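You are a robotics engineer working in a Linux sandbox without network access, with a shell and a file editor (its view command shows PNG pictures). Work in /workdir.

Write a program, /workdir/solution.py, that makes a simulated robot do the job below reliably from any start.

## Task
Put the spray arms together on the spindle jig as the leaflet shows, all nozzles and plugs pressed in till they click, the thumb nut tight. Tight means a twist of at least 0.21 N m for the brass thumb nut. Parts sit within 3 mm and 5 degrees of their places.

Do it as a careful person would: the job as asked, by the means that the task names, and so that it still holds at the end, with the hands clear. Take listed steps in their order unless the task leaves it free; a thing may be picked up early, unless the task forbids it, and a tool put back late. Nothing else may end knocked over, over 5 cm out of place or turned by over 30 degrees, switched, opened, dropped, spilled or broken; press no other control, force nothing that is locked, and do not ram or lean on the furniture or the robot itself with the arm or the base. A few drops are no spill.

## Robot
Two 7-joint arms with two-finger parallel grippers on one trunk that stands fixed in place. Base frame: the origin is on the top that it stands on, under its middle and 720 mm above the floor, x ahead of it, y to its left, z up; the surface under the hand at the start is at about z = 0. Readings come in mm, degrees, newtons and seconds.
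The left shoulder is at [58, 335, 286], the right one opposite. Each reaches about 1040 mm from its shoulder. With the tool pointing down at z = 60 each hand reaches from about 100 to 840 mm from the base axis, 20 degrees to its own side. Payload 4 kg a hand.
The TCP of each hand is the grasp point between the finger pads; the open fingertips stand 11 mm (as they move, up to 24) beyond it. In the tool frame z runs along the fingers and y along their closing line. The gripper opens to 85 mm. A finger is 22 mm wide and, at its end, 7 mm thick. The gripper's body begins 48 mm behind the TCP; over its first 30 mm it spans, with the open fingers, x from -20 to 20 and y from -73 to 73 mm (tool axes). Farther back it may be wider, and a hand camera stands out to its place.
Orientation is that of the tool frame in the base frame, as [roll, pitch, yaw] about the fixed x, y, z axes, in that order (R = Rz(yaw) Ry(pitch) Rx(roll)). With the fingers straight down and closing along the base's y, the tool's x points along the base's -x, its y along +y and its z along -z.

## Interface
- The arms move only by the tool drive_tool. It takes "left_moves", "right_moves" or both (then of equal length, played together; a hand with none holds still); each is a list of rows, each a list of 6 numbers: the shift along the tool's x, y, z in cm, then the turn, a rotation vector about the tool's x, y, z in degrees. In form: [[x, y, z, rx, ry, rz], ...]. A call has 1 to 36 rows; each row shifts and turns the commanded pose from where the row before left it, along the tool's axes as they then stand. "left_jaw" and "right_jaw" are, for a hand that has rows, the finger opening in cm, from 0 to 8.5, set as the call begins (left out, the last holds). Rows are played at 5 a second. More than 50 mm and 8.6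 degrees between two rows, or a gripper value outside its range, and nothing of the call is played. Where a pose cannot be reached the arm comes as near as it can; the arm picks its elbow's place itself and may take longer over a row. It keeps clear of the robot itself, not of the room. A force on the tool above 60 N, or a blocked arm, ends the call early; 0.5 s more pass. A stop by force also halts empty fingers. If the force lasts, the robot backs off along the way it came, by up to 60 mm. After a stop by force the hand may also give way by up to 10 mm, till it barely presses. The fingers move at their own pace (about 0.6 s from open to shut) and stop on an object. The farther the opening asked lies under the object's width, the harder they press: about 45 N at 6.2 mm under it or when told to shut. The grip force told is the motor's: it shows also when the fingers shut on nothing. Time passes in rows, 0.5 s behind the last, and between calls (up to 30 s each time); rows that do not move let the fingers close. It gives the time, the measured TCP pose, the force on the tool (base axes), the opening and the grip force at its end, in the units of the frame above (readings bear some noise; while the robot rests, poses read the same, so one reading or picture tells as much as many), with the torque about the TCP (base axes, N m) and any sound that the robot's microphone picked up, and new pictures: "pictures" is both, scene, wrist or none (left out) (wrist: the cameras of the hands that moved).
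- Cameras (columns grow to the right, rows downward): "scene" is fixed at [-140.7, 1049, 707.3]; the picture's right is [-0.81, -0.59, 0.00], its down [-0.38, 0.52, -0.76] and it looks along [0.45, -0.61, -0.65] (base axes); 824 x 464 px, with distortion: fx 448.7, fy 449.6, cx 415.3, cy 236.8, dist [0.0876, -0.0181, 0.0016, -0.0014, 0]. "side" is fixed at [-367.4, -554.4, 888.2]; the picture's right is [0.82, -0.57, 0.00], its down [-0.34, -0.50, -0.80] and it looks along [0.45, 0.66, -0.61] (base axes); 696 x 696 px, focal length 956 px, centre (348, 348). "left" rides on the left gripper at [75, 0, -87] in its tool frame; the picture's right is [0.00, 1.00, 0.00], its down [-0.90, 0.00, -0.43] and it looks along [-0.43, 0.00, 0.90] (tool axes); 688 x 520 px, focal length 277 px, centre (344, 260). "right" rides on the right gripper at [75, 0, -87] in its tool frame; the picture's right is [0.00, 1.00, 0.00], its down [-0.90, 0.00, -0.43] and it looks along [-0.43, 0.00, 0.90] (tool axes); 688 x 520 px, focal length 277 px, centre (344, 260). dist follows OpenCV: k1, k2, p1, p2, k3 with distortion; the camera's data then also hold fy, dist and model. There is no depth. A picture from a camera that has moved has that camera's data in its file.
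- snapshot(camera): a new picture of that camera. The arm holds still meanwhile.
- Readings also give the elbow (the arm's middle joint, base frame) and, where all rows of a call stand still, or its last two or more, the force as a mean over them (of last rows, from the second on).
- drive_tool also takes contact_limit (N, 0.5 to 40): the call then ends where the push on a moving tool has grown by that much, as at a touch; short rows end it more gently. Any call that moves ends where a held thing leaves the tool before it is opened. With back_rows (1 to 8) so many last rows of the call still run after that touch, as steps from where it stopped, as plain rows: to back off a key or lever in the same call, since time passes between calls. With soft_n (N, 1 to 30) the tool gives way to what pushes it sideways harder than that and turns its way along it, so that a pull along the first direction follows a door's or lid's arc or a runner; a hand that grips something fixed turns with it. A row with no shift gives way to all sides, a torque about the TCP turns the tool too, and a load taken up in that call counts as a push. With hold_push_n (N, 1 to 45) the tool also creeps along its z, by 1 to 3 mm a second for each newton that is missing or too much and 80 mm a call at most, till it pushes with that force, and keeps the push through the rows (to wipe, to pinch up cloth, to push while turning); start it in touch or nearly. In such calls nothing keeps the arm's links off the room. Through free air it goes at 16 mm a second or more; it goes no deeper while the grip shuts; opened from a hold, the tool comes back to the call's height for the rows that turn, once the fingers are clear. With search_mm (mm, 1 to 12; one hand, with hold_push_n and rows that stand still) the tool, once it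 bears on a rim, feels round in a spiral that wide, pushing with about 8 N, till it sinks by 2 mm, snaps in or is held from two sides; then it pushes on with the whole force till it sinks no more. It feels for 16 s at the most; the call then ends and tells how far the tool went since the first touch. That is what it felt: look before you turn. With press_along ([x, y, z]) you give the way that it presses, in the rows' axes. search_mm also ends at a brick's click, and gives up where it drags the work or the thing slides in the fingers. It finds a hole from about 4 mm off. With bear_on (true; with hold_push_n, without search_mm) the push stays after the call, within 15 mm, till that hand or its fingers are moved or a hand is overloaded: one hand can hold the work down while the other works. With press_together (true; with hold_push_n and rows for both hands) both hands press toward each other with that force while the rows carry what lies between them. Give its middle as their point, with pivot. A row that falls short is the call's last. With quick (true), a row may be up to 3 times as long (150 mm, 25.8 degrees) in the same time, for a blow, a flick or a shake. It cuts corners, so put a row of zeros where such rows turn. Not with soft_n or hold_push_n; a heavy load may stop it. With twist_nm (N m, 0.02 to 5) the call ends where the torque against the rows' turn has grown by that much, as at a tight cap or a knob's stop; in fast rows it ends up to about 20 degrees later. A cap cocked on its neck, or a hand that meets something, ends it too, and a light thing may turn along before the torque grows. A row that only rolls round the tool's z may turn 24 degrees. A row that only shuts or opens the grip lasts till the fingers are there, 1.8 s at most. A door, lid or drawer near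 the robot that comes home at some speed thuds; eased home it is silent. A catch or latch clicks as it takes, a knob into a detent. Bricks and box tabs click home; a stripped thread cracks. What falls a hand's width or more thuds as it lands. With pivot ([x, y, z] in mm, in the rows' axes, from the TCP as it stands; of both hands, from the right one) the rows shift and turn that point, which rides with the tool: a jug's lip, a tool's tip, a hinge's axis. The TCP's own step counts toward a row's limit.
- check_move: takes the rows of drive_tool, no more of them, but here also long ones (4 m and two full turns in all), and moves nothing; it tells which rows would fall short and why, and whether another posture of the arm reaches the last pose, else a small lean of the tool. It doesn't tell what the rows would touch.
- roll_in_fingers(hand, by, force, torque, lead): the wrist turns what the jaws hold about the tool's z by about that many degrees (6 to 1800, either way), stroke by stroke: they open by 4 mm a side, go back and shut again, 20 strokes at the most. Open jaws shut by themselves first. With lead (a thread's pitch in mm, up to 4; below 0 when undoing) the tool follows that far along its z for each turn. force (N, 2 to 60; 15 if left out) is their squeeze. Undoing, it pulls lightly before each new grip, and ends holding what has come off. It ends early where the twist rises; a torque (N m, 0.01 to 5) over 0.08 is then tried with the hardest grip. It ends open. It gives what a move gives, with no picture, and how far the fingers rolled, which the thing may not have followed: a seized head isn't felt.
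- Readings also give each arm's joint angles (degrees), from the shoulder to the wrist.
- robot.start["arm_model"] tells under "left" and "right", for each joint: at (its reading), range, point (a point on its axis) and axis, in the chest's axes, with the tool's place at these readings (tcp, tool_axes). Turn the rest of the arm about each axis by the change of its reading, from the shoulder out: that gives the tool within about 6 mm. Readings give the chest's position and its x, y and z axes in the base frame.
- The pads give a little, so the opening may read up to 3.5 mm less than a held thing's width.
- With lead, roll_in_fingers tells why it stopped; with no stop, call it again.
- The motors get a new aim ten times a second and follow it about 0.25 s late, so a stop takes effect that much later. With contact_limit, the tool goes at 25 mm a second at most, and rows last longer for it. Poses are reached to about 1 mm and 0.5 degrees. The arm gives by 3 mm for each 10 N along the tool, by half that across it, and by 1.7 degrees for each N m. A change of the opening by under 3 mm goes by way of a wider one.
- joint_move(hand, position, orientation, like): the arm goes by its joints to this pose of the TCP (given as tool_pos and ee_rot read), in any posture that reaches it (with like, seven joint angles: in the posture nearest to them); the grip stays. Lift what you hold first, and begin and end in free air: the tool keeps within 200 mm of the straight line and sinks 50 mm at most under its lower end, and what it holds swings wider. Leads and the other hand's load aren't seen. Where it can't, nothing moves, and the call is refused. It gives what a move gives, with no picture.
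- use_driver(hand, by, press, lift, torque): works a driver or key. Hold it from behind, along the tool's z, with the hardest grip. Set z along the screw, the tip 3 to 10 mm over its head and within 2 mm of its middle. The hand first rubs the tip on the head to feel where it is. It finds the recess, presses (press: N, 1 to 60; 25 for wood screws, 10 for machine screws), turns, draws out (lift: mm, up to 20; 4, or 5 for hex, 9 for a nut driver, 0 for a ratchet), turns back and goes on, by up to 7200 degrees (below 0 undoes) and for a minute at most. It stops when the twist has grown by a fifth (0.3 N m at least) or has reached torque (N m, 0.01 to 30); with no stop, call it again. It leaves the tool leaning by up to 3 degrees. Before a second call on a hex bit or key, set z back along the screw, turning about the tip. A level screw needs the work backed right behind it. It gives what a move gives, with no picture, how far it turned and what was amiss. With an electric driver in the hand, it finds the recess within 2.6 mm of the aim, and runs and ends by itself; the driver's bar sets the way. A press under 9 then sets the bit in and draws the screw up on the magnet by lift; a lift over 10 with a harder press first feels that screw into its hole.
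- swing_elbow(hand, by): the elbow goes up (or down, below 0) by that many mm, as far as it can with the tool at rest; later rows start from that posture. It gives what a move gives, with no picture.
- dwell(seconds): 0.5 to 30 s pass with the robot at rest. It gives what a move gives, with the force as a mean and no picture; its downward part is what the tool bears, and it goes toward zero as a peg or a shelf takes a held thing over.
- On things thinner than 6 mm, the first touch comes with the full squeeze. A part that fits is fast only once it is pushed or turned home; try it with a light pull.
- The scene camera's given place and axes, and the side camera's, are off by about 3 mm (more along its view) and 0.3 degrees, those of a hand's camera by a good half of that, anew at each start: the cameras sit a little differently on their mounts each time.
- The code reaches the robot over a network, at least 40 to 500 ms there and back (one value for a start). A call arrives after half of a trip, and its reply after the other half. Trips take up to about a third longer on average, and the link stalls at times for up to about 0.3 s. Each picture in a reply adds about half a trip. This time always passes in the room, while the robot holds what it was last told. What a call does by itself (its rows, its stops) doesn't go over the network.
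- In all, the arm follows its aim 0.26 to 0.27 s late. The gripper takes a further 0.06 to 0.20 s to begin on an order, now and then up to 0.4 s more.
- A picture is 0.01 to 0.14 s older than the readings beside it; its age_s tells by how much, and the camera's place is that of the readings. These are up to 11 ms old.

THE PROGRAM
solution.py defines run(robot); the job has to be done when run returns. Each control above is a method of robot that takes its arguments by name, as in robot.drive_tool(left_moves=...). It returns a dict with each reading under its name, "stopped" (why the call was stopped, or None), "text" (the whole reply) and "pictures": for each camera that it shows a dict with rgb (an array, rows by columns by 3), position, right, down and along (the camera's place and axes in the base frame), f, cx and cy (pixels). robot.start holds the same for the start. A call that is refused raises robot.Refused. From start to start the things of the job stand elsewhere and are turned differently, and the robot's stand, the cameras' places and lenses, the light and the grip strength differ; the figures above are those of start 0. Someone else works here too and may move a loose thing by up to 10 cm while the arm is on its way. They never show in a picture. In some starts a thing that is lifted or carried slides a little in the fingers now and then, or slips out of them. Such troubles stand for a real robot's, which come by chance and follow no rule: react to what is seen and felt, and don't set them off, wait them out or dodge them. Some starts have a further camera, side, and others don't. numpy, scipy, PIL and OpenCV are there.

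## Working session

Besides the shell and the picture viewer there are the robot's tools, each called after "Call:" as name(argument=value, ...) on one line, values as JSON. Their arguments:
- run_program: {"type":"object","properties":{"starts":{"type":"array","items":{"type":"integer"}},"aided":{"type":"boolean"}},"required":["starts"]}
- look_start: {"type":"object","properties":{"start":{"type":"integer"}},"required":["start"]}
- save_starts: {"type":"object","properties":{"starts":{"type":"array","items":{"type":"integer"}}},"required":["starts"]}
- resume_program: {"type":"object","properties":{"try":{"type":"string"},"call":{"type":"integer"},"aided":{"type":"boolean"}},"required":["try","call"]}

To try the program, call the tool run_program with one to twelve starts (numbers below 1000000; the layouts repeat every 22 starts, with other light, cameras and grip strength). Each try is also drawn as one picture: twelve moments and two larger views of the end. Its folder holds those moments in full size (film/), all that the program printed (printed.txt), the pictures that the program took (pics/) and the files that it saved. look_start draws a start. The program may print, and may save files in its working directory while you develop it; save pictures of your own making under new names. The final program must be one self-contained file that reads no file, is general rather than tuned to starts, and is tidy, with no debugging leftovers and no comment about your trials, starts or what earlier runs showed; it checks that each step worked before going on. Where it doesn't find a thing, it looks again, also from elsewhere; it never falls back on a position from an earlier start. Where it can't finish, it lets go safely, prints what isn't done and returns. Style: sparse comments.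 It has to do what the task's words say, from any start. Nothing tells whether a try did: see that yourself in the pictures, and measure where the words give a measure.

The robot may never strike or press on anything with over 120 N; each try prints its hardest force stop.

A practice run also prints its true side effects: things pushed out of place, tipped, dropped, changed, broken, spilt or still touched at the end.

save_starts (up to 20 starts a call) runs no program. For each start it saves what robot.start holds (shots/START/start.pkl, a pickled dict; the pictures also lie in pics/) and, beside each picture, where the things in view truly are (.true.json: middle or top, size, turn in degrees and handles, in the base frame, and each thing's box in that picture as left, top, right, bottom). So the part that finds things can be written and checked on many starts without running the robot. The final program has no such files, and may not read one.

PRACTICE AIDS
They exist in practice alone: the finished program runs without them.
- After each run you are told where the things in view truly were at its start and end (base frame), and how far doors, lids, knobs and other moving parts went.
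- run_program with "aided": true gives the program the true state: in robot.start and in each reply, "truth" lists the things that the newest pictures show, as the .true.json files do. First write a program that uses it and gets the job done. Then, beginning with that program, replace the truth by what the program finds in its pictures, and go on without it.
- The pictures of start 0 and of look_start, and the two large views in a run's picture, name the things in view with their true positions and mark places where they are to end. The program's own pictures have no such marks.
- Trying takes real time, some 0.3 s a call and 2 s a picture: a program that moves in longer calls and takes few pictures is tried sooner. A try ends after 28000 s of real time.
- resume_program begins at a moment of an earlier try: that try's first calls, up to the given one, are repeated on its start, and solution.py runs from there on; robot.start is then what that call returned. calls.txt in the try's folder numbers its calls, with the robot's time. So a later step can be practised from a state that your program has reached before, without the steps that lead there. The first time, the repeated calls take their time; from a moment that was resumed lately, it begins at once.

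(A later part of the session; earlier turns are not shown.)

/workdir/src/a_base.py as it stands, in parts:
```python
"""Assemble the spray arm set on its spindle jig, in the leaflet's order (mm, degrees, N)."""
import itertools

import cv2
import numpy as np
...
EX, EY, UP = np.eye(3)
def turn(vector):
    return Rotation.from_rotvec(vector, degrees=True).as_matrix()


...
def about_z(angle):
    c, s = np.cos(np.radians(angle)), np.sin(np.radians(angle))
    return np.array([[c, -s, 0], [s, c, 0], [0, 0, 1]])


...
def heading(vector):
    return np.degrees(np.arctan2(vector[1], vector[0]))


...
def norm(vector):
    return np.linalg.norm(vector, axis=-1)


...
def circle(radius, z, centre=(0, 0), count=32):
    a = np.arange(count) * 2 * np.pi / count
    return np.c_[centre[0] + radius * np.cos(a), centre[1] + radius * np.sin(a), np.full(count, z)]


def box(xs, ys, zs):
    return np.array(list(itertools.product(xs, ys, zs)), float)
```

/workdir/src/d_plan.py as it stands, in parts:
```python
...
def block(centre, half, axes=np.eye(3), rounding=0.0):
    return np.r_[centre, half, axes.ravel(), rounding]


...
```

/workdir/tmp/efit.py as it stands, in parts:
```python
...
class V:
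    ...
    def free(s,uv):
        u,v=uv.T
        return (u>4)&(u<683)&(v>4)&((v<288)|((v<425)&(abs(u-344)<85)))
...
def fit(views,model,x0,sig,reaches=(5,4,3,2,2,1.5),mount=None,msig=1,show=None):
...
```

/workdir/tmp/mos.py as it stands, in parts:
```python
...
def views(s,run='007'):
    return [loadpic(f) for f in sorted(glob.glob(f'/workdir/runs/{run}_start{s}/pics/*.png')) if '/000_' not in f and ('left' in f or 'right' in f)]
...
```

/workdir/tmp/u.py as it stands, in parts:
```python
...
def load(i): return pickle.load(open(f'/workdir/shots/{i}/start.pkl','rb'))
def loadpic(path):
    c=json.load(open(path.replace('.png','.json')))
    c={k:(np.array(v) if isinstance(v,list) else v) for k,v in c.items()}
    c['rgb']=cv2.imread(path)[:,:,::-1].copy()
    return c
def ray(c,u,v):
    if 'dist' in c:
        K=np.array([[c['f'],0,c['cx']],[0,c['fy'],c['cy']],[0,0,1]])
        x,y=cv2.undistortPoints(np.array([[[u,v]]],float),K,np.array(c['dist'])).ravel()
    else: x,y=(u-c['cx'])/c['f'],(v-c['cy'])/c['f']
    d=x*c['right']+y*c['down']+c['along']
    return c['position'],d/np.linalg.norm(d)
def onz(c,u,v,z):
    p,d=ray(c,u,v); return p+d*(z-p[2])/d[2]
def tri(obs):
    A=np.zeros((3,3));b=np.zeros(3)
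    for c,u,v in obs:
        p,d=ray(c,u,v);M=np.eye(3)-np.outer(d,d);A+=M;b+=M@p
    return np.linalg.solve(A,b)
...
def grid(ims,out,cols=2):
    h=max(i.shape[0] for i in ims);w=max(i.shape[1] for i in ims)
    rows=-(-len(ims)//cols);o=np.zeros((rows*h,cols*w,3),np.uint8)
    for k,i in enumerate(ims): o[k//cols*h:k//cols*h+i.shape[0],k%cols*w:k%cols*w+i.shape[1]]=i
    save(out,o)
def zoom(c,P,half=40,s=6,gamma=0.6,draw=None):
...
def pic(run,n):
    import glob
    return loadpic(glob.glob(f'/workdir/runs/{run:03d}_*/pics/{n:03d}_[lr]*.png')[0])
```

View /workdir/tmp/a.png

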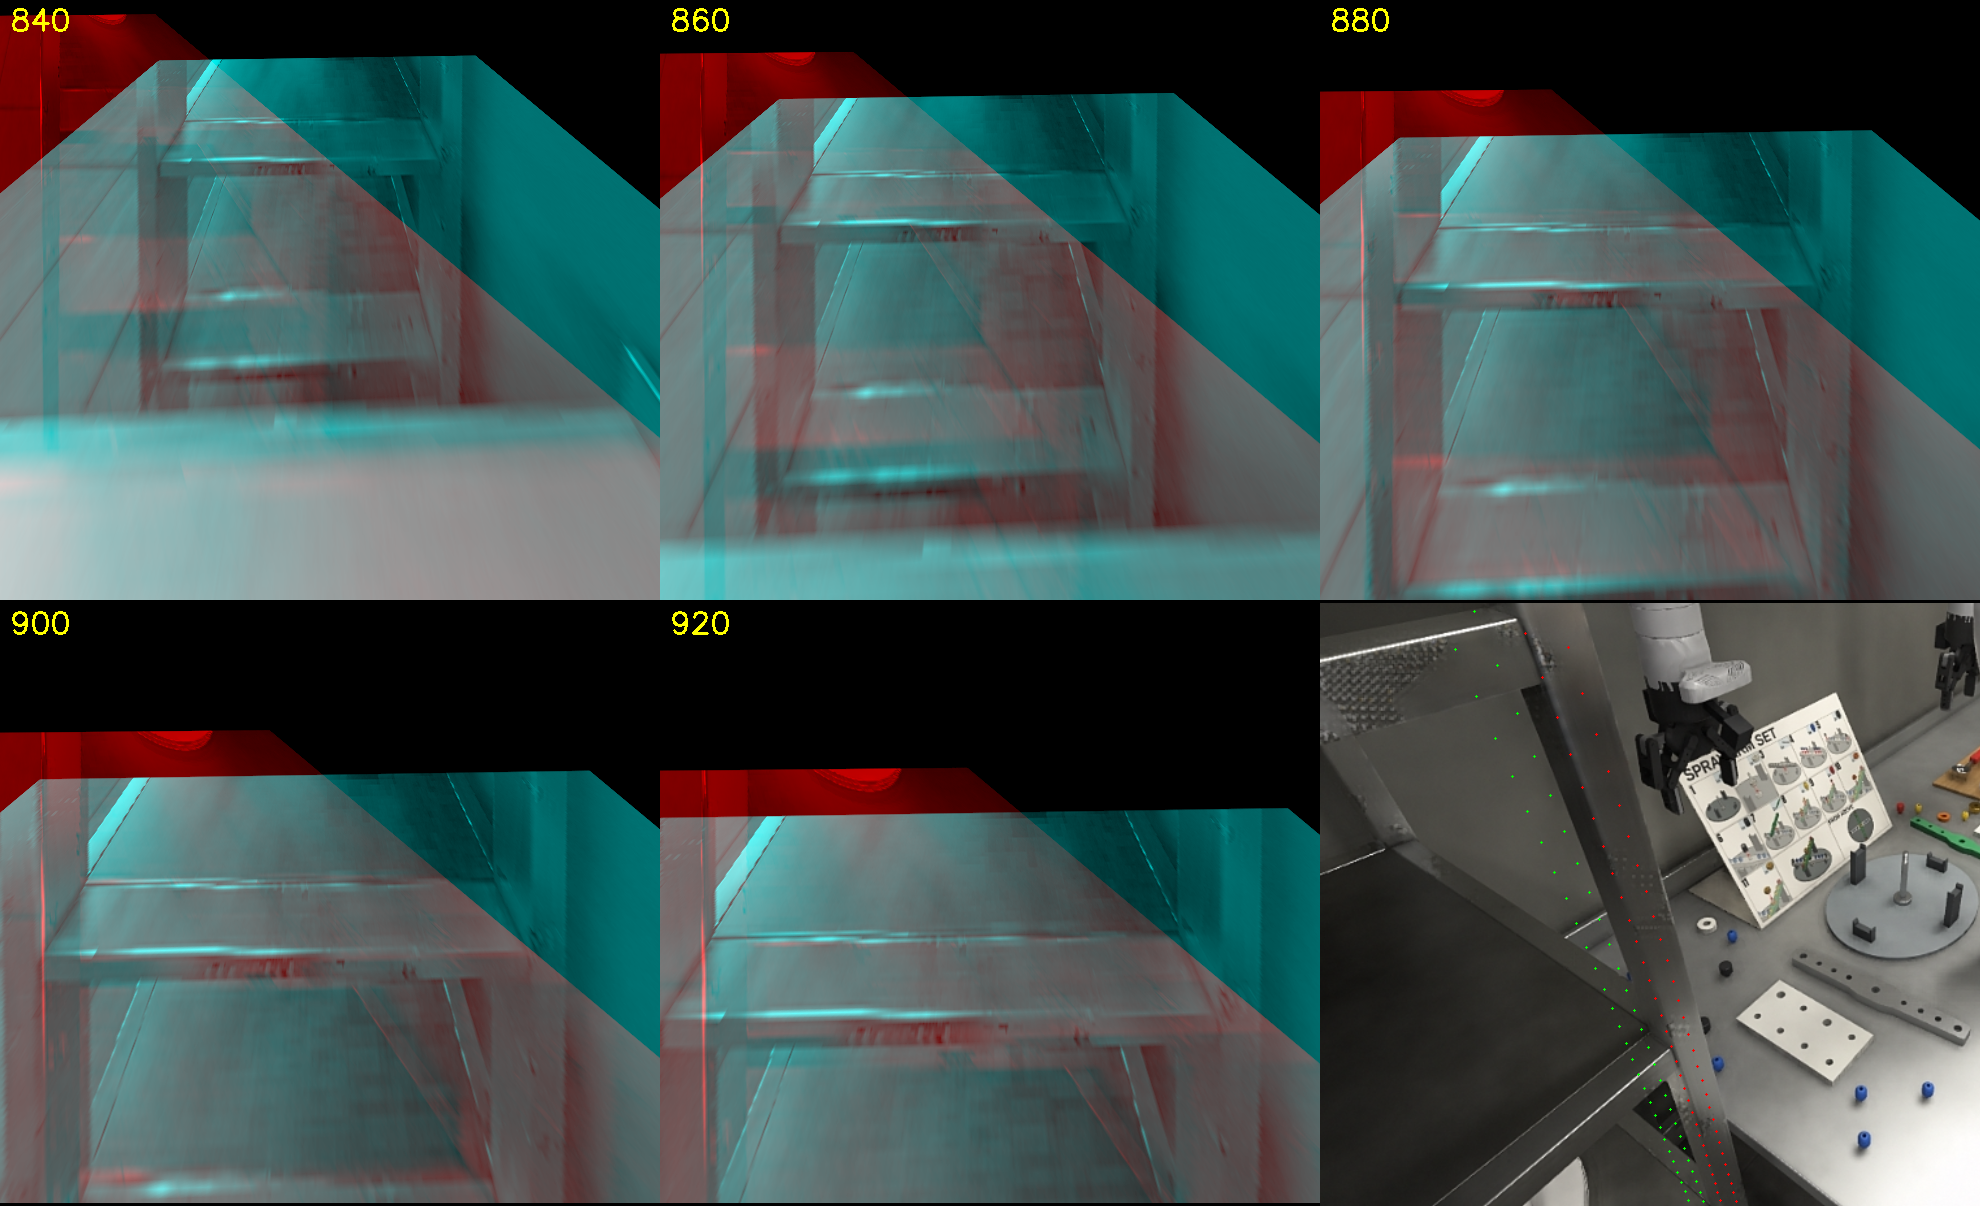

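```bash
cd /workdir/tmp && python - <<'E'
from mos import *
c=pic(12,133)
def zx(c,u,v):
    p,d=ray(c,u,v);return [(z,(p+d*(z-p[2])/d[2]).round()[0]) for z in (0,20,30,40,50,60)]
row=c['rgb'][245,480:540].mean(1);print(zx(c,480+row.argmax(),245))
print(zx(c,60+330,270), zx(c,60+540,255))
c=pic(8,30);col=c['rgb'][400:432,344].mean(1);print(zx(c,344,400+col.argmax()));print(zx(c,330,347))
# leaflet corners
vs=views(0)
print(tri([(vs[6],362,1244-1040),(vs[7],1097-688,1062-1040),(vs[3],570,763-520)]))
print(tri([(vs[0],387,188),(vs[7],1083-688,1380-1040),(vs[8],1929-1376,1172-1040)]))
sd=load(0)['pictures']['side'];sd={k:(np.array(v) if isinstance(v,list) else v) for k,v in sd.items()}
sc=load(0)['pictures']['scene'];sc={k:(np.array(v) if isinstance(v,list) else v) for k,v in sc.items()}
print(tri([(sd,468,651-540),(vs[6],688,1277-1040)]),tri([(sd,675,756-540),(sc,398,70)]))
print(onz(vs[2],1933-1376,59,0),onz(vs[1],1205-688,18,0))
E
```

```text
[(0, np.float64(695.0)), (20, np.float64(679.0)), (30, np.float64(672.0)), (40, np.float64(664.0)), (50, np.float64(656.0)), (60, np.float64(649.0))]
[(0, np.float64(645.0)), (20, np.float64(636.0)), (30, np.float64(631.0)), (40, np.float64(626.0)), (50, np.float64(621.0)), (60, np.float64(616.0))] [(0, np.float64(749.0)), (20, np.float64(728.0)), (30, np.float64(717.0)), (40, np.float64(706.0)), (50, np.float64(695.0)), (60, np.float64(685.0))]
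[(0, np.float64(1175.0)), (20, np.float64(951.0)), (30, np.float64(838.0)), (40, np.float64(726.0)), (50, np.float64(614.0)), (60, np.float64(501.0))]
[(0, np.float64(635.0)), (20, np.float64(573.0)), (30, np.float64(543.0)), (40, np.float64(512.0)), (50, np.float64(481.0)), (60, np.float64(450.0))]
[459.77306992 532.78676619   2.64115369]
[458.76787769 113.09858342  11.11262351]
[609.85307352 531.83748093 263.23687539] [603.35269519 109.44348561 267.58674086]
[460.63112415 115.22359815   0.        ] [650.33355437 113.69671962   0.        ]
```

```bash
cd /workdir/tmp && cat > fj2.py <<'E'
from efit import *
import fj_model
from fj_model import model,names
views=[V(pic(3,k)) for k in (21,23,24,25,27)]+[V(pic(4,k)) for k in (26,27,29,30,32,33,37,52)]+[V(pic(8,k)) for k in (41,42,44,50)]
for v in views[-4:]: v.free=lambda uv:(uv[:,0]>4)&(uv[:,0]<683)&(uv[:,1]>4)&(uv[:,1]<258)
x0=[294.6,320,0,135,157.5,10,124,12,20.4,40,103,12,16.7,86,16.5,19,6,97,0]
x,s=fit(views,model,x0,[5]*18+[.01])
for n,a,b in zip(names+list('xyzXYZ'),x,s): print(n,round(a,2),round(b,2),end='; ')
E
sed -n '1,11p' fj.py > fj_model.py; python fj2.py; python - <<'E'
from u import *
grid([zoom(pic(8,41),(345,205),100,4,0.7),zoom(pic(8,41),(515,150),100,4,0.7)],'a.png',2)
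E
```

```text
median abs res per view [0.43 0.19 0.2  0.23 0.51 0.22 0.28 0.24 0.17 0.18 0.27 0.17 0.18 0.18 0.17 0.23 0.2 ]
x 294.61 0.01; y 319.89 0.01; yaw 0.07 0.01; a 135.2 0.03; b 157.51 0.03; h 10.32 0.05; lowd 124.14 0.02; lowt 11.81 0.04; lowout 20.38 0.02; lowtop 40.78 0.06; hid 103.14 0.02; hit 11.86 0.03; hiout 16.72 0.02; hitop 86.72 0.06; colr 16.65 0.02; colz 18.96 0.06; spr 5.93 0.01; spz 96.54 0.4; z0 0.0 0.01; x -0.36 0.03; y 0.95 0.05; z 0.57 0.04; X -0.21 0.01; Y -0.05 0.01; Z 0.06 0.0; 
```

View /workdir/tmp/a.png

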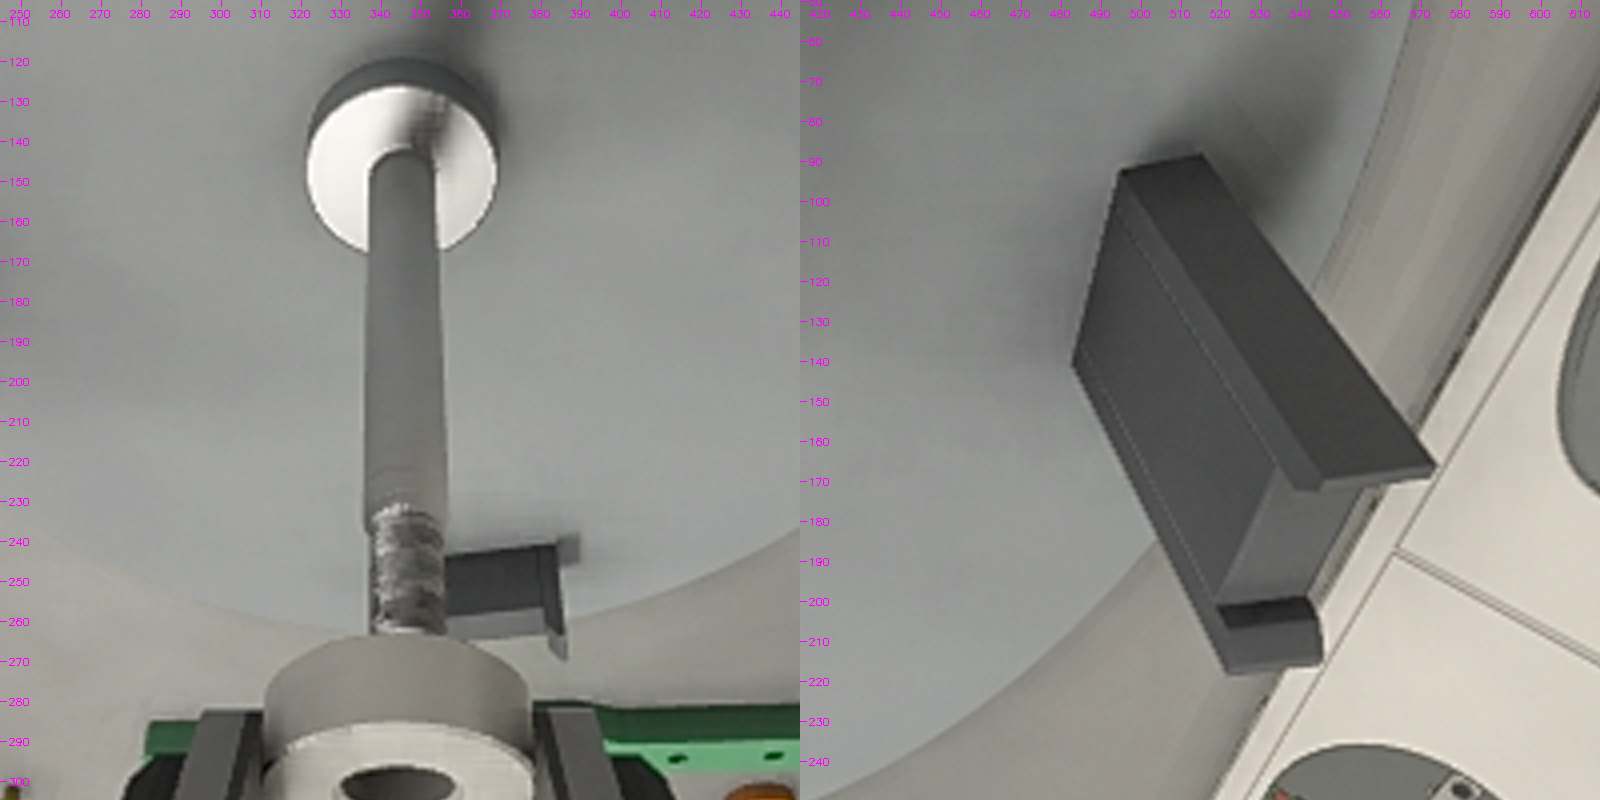

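```bash
cd /workdir
python - <<'E'
s=open('src/a_base.py').read()
s+='''

def frame(point, axes=np.eye(3)):
    return np.block([[axes, np.reshape(point, (3, 1))], [np.zeros(3), 1]])


def placed(where, points):
    return points @ where[:3, :3].T + where[:3, 3]
'''
s=s.replace("import itertools\n","import itertools\nfrom dataclasses import dataclass\n")
open('src/a_base.py','w').write(s)
E
cat > src/b_parts.py <<'E'


# ---------------------------------------------------------------- the things on the table

@dataclass(eq=False)
class Kind:
    """A shape on its base: convex solids, each hiding those before it, and closed lines that lie flat."""
    name: str
    colour: str
    width: float
    height: float
    solids: list
    lines: list
    stem: float = 0
    length: float = 0


def peg(name, colour, stem_width, stem, width, height, nozzle):
    r, s = width / 2, stem_width / 2
    shank = np.r_[circle(s - 0.7, 0), circle(s, 0.7), circle(s, stem)]
    if nozzle:
        head = np.r_[circle(r, stem), circle(r, height - 4), circle(r - 2.7, height)]
        lines = [circle(0.28 * r, height)]
    else:
        head = np.r_[circle(r, stem), circle(r, height - 0.8), circle(r - 0.7, height)]
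        lines = []
    return Kind(name, colour, width, height, [shank, head], lines, stem)


def ring(name, colour, width, height, bore, waist=0):
    body = np.r_[circle(width / 2, waist), circle(width / 2, height)]
    return Kind(name, colour, width, height, [body], [circle(bore / 2, height)])


def slab(name, colour, edge, height, holes):
    """A flat thing, mirrored about both axes; edge gives the corners of one quarter."""
    half = np.r_[np.array(edge) * [-1, 1], edge[::-1]]
    outline = np.c_[np.r_[half, -half], np.full(2 * len(half), height)]
    lines = [outline] + [circle(bore / 2, height, (x, y)) for x, y, bore in holes]
    return Kind(name, colour, 2 * half[:, 1].max(), height, [], lines, length=2 * half[:, 0].max())


def both_ways(spans):
    return [sign * span for span in spans for sign in (-1, 1)]


def jig_solids():
    solids = [circle(1, PLATE_TOP, count=96) * [135.1, 157.5, 1], circle(16.5, COLLAR_TOP),
              np.r_[circle(6, COLLAR_TOP), circle(6, 96)]]
    for angle, (span, half, top) in CRADLES.items():
        sides = (span - 6, span + 6)
        pieces = [box(sides, (-half, half), (PLATE_TOP, top - 9))]
        pieces += [np.r_[box(sides, (s * half, s * (half - 5)), (top - 9, top - 6)),
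                         box(sides, (s * half, s * (half - 1.5)), (top,))] for s in (-1, 1)]
        solids += [piece @ about_z(angle).T for piece in pieces]
    return solids


PLATE_TOP, COLLAR_TOP, SPINDLE_TOP, THREAD_PITCH, TRAY_TOP = 10, 20, 120, 1.5, 13
CRADLES = {90: (124, 20.4, 41), 270: (124, 20.4, 41), 0: (103, 16.7, 87), 180: (103, 16.7, 87)}
WASH_JETS, WASH_ENDS = both_ways((50, 79, 108)), both_ways((140,))
RINSE_JETS, RINSE_ENDS = both_ways((52, 85)), both_ways((120,))

JIG = Kind("spindle jig", "any", 315, PLATE_TOP, jig_solids(), [], length=270)
BUSH = ring("bearing bush", "white", 32, 12, 13)
SLEEVE = ring("spacer sleeve", "black", 24, 28, 13)
THRUST_RING = ring("thrust ring", "orange", 28, 9, 13)
NUT = ring("thumb nut", "brass", 32, 16, 10.5, waist=3)
WASH_NOZZLE = peg("wash nozzle", "blue", 9, 9, 16, 24, True)
LARGE_PLUG = peg("large end plug", "black", 12, 9, 21, 24, False)
RINSE_NOZZLE = peg("rinse nozzle", "yellow", 7, 8, 14, 23, True)
SMALL_PLUG = peg("small end plug", "red", 10, 8, 18, 23, False)
WASH_ARM = slab("wash arm", "any", [(156, 11.5), (154, 13.5), (40, 17), (20, 22)], 18,
                [(0, 0, 12.8)] + [(x, 0, 9.4) for x in WASH_JETS] + [(x, 0, 12.4) for x in WASH_ENDS])
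RINSE_ARM = slab("rinse arm", "green", [(134, 9), (132, 11), (32, 11), (16, 18)], 15,
                 [(0, 0, 12.8)] + [(x, 0, 7.4) for x in RINSE_JETS] + [(x, 0, 10.4) for x in RINSE_ENDS])
TRAYS = [slab("tray", "any", [(xs[-1] + 23, 48)], TRAY_TOP, [(x, y, 10) for x in xs for y in (-26, 26)])
         for xs in ((-69, -23, 23, 69), (-46, 0, 46))]
SET = {WASH_ARM: 1, RINSE_ARM: 1, BUSH: 1, SLEEVE: 1, THRUST_RING: 1, NUT: 1,
       WASH_NOZZLE: 6, LARGE_PLUG: 2, RINSE_NOZZLE: 4, SMALL_PLUG: 2}
E
cat > src/c_vision.py <<'E'


# ---------------------------------------------------------------- seeing

ON_TABLE = np.array([6, 6, 1e-3, 1e-3, 1e-3, 6])
MOUNT_PLAY = np.array([2, 2, 2, 0.3, 0.3, 0.3])
GRID = 1.5


def sample(image, uv, method=cv2.INTER_LINEAR):
    uv = uv.astype(np.float32)
    return cv2.remap(image, uv[..., 0], uv[..., 1], method, borderMode=cv2.BORDER_REPLICATE)


class View:
    """A picture of the hand's camera; mount is the shared correction of that camera's place."""

    def __init__(self, picture, gap, mount):
        self.image = cv2.GaussianBlur(np.sqrt(255 * np.float32(picture["rgb"])), (0, 0), 0.6)
        axes = Rotation.from_matrix(np.array([picture[key] for key in ("right", "down", "along")]).T).as_matrix()
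        self.given, self.mount = frame(picture["position"], axes), mount
        self.focal, self.centre = picture["f"], np.array([picture["cx"], picture["cy"]]) - 0.5
        rows, columns = np.indices(self.image.shape[:2])
        aside, tips = np.abs(columns - self.centre[0]), 279 + 15 * (gap / 85) ** 3
        self.free = np.uint8((rows < tips + np.maximum(aside - 2.3 * gap / 2 - 70, 0) * 0.25)
                             | ((aside < 2.2 * gap / 2) & (rows < 428)))
        self.free[:3], self.free[:, :3], self.free[:, -3:] = 0, 0, 0

    @property
    def camera(self):
        return self.given @ frame(self.mount[:3], turn(self.mount[3:]))

    def local(self, points):
        camera = self.camera
        return (points - camera[:3, 3]) @ camera[:3, :3]

    def pixels(self, points):
        local = self.local(points)
        return local[..., :2] / np.maximum(local[..., 2:], 1) * self.focal + self.centre

    def shows(self, uv):
        whole = np.clip(np.rint(uv), 0, np.array(self.free.shape[::-1]) - 1).astype(int)
        return self.free[whole[..., 1], whole[..., 0]] > 0

    def hide(self, points):
        """Leave out what lies behind the convex body round these points."""
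        ahead = points[self.local(points)[:, 2] > 15]
        if len(ahead) > 2:
            cv2.fillConvexPoly(self.free, cv2.convexHull(np.int32(self.pixels(ahead))), 0)


def contours(view, kind, where, spacing=2.5):
    """Visible points of the kind's edges, with their normals in the picture."""
    points, normals = np.zeros((0, 3)), np.zeros((0, 2))
    for number, corners in enumerate(kind.solids + kind.lines):
        corners = placed(where, corners)
        uv = view.pixels(corners)
        solid = number < len(kind.solids)
        if solid:
            order = cv2.convexHull(np.float32(uv), returnPoints=False).ravel()
            corners, uv = corners[order], uv[order]
        sides = np.roll(uv, -1, 0) - uv
        lengths = np.maximum(norm(sides), 1e-6)
        outward = sides[:, ::-1] * [1, -1] / lengths[:, None]
        if solid:
            seen = ((view.pixels(points)[:, None] - uv) * outward).sum(2).max(1) > 0.7
            points, normals = points[seen], normals[seen]
        ends = np.cumsum(lengths)
        count = int(np.clip(ends[-1] / spacing, 8, 250))
        marks = (np.arange(count) + 0.5) * ends[-1] / count
        k = np.searchsorted(ends, marks)
        share = (1 - (ends[k] - marks) / lengths[k])[:, None]
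        points = np.r_[points, corners[k] * (1 - share) + np.roll(corners, -1, 0)[k] * share]
        normals = np.r_[normals, outward[k]]
    seen = view.shows(view.pixels(points)) & (view.local(points)[:, 2] > 20)
    return points[seen], normals[seen]


def nearest_edges(view, points, normals, reach):
    """Offset (pixels, along the normal) and strength of the picture's edge near each point."""
    steps = np.arange(-reach - 1, reach + 1.01, 0.25)
    profile = sample(view.image, view.pixels(points)[:, None] + steps[:, None] * normals[:, None], cv2.INTER_CUBIC)
    slope, steps = norm(profile[:, 4:] - profile[:, :-4]) / 1.73, steps[2:-2]
    peak = (slope[:, 1:-1] >= slope[:, 2:]) & (slope[:, 1:-1] > slope[:, :-2])
    rating = peak * np.sqrt(slope[:, 1:-1]) * np.exp(-0.5 * (steps[1:-1] / reach) ** 2)
    rows, k = np.arange(len(points)), rating.argmax(1) + 1
    before, top, after = slope[rows, k - 1], slope[rows, k], slope[rows, k + 1]
    offset = steps[k] + 0.125 * np.clip((before - after) / np.minimum(before - 2 * top + after, -1e-3), -1, 1)
    return offset, top * peak[rows, k - 1]


def fit(views, kind, where, play=ON_TABLE, axes=np.eye(3), reaches=(4, 3, 2, 1.5), calibrate=False):
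    """Lay the kind's edges on those of the pictures. It may shift and turn by about play, in these axes."""
    prior = 1 / np.r_[play, MOUNT_PLAY if calibrate else np.full(6, 1e-4)] ** 2
    total = np.zeros(12)
    for reach in reaches:
        middle = placed(where, UP * kind.height / 2)
        slopes, offsets, weights = [np.zeros((0, 12))], [[]], [[]]
        for view in views:
            points, normals = contours(view, kind, where)
            if len(points):
                offset, strength = nearest_edges(view, points, normals, reach)
                local = view.local(points)
                pull = np.c_[normals, -(normals * local[:, :2]).sum(1) / local[:, 2]] * view.focal / local[:, 2:]
                world = pull @ view.camera[:3, :3].T
                slopes.append(np.c_[world @ axes, np.radians(np.cross(points - middle, world)) @ axes,
                                    -pull, -np.radians(np.cross(local, pull))])
                offsets.append(offset)
                weights.append(np.clip(strength / 4 - 0.5, 0, 1))
        slopes, offsets, weights = (np.concatenate(column) for column in (slopes, offsets, weights))
        step = np.zeros(12)
        for scale in reach * np.array([1, 0.6, 0.4, 0.3, 0.25]):
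            weighted = slopes.T * weights / (1 + ((offsets - slopes @ step) / scale) ** 2)
            step = np.linalg.solve(weighted @ slopes + np.diag(prior), weighted @ offsets - prior * total)
        total += step
        where = frame(middle + axes @ step[:3], turn(axes @ step[3:6])) @ frame(-middle) @ where
        if calibrate:
            views[0].mount += step[6:]
    return where


def agreement(view, kind, where):
    """The share of the kind's edges that the picture bears out, and how many points that rests on."""
    points, normals = contours(view, kind, where)
    if not len(points):
        return 0, 0
    offset, strength = nearest_edges(view, points, normals, 1.5)
    return np.mean(np.clip(strength / 4 - 0.5, 0, 1) * np.exp(-0.5 * (offset / 0.8) ** 2)), len(points)


def colours(view, kind, where):
    """Median colour on the thing and just beside it, or None where it is out of sight."""
    body = placed(where, kind.solids[-1] if kind.solids else kind.lines[0])
    uv = view.pixels(body)
    if view.shows(uv).mean() < 0.6:
        return None
    middle = uv.mean(0)
    shares = ((0.55, 0.7, 0.85), (1.3, 1.5))
    spots = [np.concatenate([middle + share * (uv - middle) for share in group]) for group in shares]
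    return [np.median(sample(view.image, spot[None])[0], 0) ** 2 / 255 for spot in spots]


def edge_field(views, z, xs, ys):
    """Seen from above at height z: the edges' directions (doubled, as a complex number), averaged over the views."""
    points = np.stack(np.meshgrid(xs, ys, [z], indexing="ij"), -1)[:, :, 0]
    field, weights = 0j, 1e-9
    for view in views:
        uv = view.pixels(points)
        flat = sample(view.image, uv)
        slope = (cv2.Sobel(flat, cv2.CV_32F, 0, 1) + 1j * cv2.Sobel(flat, cv2.CV_32F, 1, 0)) / 8
        weight = view.shows(uv) * (300 / norm(points - view.camera[:3, 3])) ** 3
        field = field + weight * (slope ** 2).sum(2) / ((np.abs(slope) ** 2).sum(2) + 3 * 3 ** 2)
        weights = weights + weight
    return field / (weights + 0.05)


def top_lines(kind):
    if kind.length:
        return kind.lines or kind.solids[:1]
    return [circle(kind.width / 2, kind.height - (4 if kind.stem and kind.lines else 0))] + (kind.lines if not kind.stem else [])


def proposals(views, kind, low, high, count, yaws=(0,)):
    """The places between the corners low and high where the kind's top face shows best."""
    lines = top_lines(kind)
    radius = int(norm(lines[0][:, :2]).max() / GRID) + 2
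    xs, ys = (np.arange(a - radius * GRID, b + radius * GRID, GRID) for a, b in zip(low, high))
    field = edge_field(views, lines[0][0, 2], xs, ys)
    field = np.float32(np.dstack([field.real, field.imag]))
    points, sides = [], []
    for line in lines:
        for a, b in zip(line, np.roll(line, -1, 0)):
            pieces = int(norm(b - a) / GRID) + 1
            points += list(a + (np.arange(pieces)[:, None] + 0.5) / pieces * (b - a))
            sides += [(b - a) / pieces] * pieces
    scores = []
    for yaw in yaws:
        along = (np.array(sides) @ about_z(yaw).T) @ [1, 1j, 0]
        cells = np.rint(np.array(points) @ about_z(yaw).T / GRID)[:, :2].astype(int) + radius
        stamp = np.zeros((2 * radius + 1,) * 2, complex)
        np.add.at(stamp, tuple(cells.T), -along ** 2 / np.abs(along) / np.abs(along).sum())
        scores.append(cv2.matchTemplate(field, np.float32(np.dstack([stamp.real, stamp.imag])), cv2.TM_CCORR))
    best, which = np.max(scores, 0), np.argmax(scores, 0)
    peaks = np.argwhere((best == ndimage.maximum_filter(best, 9)) & (best > 0.15))
    peaks = peaks[np.argsort(-best[tuple(peaks.T)])[:count]]
    return [(best[i, j], frame((xs[i + radius], ys[j + radius], 0), about_z(yaws[which[i, j]]))) for i, j in peaks]
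E
cat > tmp/vt.py <<'E'
import sys,glob,json,time,pickle
exec(''.join(open(f'/workdir/src/{n}.py').read() for n in ('a_base','b_parts','c_vision','d_plan')))
from u import loadpic,grid,save,zoom
np.set_printoptions(precision=2,suppress=True,linewidth=200)
def truth(s):
    T={}
    for f in glob.glob(f'/workdir/shots/{s%22}/pics/*.true.json'):
        for t in json.load(open(f))['things']: T[(t['name'],)+tuple(t['centre'])]=t
    return list(T.values())
def draw(view,items,S=1):
    im=np.ascontiguousarray(cv2.resize(np.uint8(np.clip(view.image,0,255)),None,fx=S,fy=S,interpolation=cv2.INTER_CUBIC))
    for kind,where in items:
        p,_=contours(view,kind,where)
        for x,y in (view.pixels(p)+.5)*S-.5: cv2.circle(im,(int(x*16),int(y*16)),8,(255,0,255),-1,cv2.LINE_AA,4)
    return im
E
cd tmp && cat > t1.py <<'E'
from vt import *
for s in (0,1,2,3,4,5,6,7,9,11,12,21):
    t0=time.time()
    m=np.zeros(6);mr=np.zeros(6)
    fs=sorted(glob.glob(f'/workdir/runs/007_start{s}/pics/*.png'))
    L=[View(loadpic(f),85,m) for f in fs if 'left' in f and '/000_' not in f]
    P=proposals(L[3:5],JIG,(200,150),(450,500),3,range(-90,90,6))
    J=fit(L,JIG,P[0][1],reaches=(6,4,3))
    J=fit(L,JIG,J,reaches=(3,2,2,1.5),calibrate=True)
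    print(s,[round(p[0],2) for p in P],J[:2,3],round(heading(J[:,0]),2),m,np.array([agreement(v,JIG,J)[0] for v in L]),round(time.time()-t0,1))
E
python t1.py
```

```text
0 [np.float32(0.74), np.float32(0.29), np.float32(0.28)] [296.67 321.64] 0.05 [ 0.13 -0.6  -0.62 -0.16  0.15  0.14] [0.81 0.89 0.94 0.82 0.86 0.77] 0.7
1 [np.float32(0.6), np.float32(0.31), np.float32(0.29)] [344.8  268.25] 0.03 [-0.8   1.26 -1.99 -0.12  0.1   0.05] [0.8  0.91 0.89 0.77 0.78 0.77] 0.6
2 [np.float32(0.6), np.float32(0.28), np.float32(0.27)] [344.09 370.33] -0.17 [-0.78  0.95  3.18 -0.27 -0.01  0.03] [0.86 0.92 0.88 0.82 0.88 0.89] 0.6
3 [np.float32(0.61), np.float32(0.29), np.float32(0.2)] [346.04 369.3 ] -0.03 [ 1.27  0.55  1.77 -0.08  0.04  0.11] [0.83 0.9  0.84 0.74 0.84 0.89] 0.7
4 [np.float32(0.67), np.float32(0.32), np.float32(0.29)] [344.02 270.66] -0.0 [-1.24 -1.4  -3.51  0.03 -0.19  0.1 ] [0.82 0.9  0.9  0.74 0.81 0.71] 0.6
5 [np.float32(0.65), np.float32(0.31), np.float32(0.3)] [345.81 268.97] -0.04 [-0.08 -0.69 -2.15  0.04  0.05  0.34] [0.88 0.93 0.91 0.77 0.83 0.81] 0.6
6 [np.float32(0.61), np.float32(0.29), np.float32(0.28)] [345.81 268.65] -0.01 [ 0.74 -0.85  0.72 -0.1   0.16  0.08] [0.91 0.99 0.93 0.85 0.86 0.83] 0.6
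7 [np.float32(0.67), np.float32(0.31), np.float32(0.29)] [343.96 267.55] -0.04 [-1.16 -0.1  -2.46  0.26  0.07  0.19] [0.9  0.99 0.94 0.83 0.87 0.81] 0.7
9 [np.float32(0.51), np.float32(0.3), np.float32(0.27)] [294.36 269.06] -0.27 [-4.   -1.97  2.44  0.12  0.11  0.36] [0.84 0.83 0.88 0.72 0.87 0.8 ] 0.6
11 [np.float32(0.67), np.float32(0.3), np.float32(0.28)] [345.45 371.79] 0.04 [-1.04 -1.59 -3.74  0.11 -0.09 -0.05] [0.88 0.8  0.87 0.83 0.89 0.9 ] 0.6
12 [np.float32(0.65), np.float32(0.31), np.float32(0.3)] [345.85 369.58] -0.09 [ 0.08 -1.03 -0.22  0.05  0.15  0.05] [0.83 0.76 0.83 0.75 0.81 0.88] 0.6
21 [np.float32(0.63), np.float32(0.28), np.float32(0.28)] [295.46 322.67] 0.04 [ 0.03 -0.74  3.39  0.08  0.13 -0.02] [0.88 0.91 0.92 0.83 0.9  0.8 ] 0.6
```

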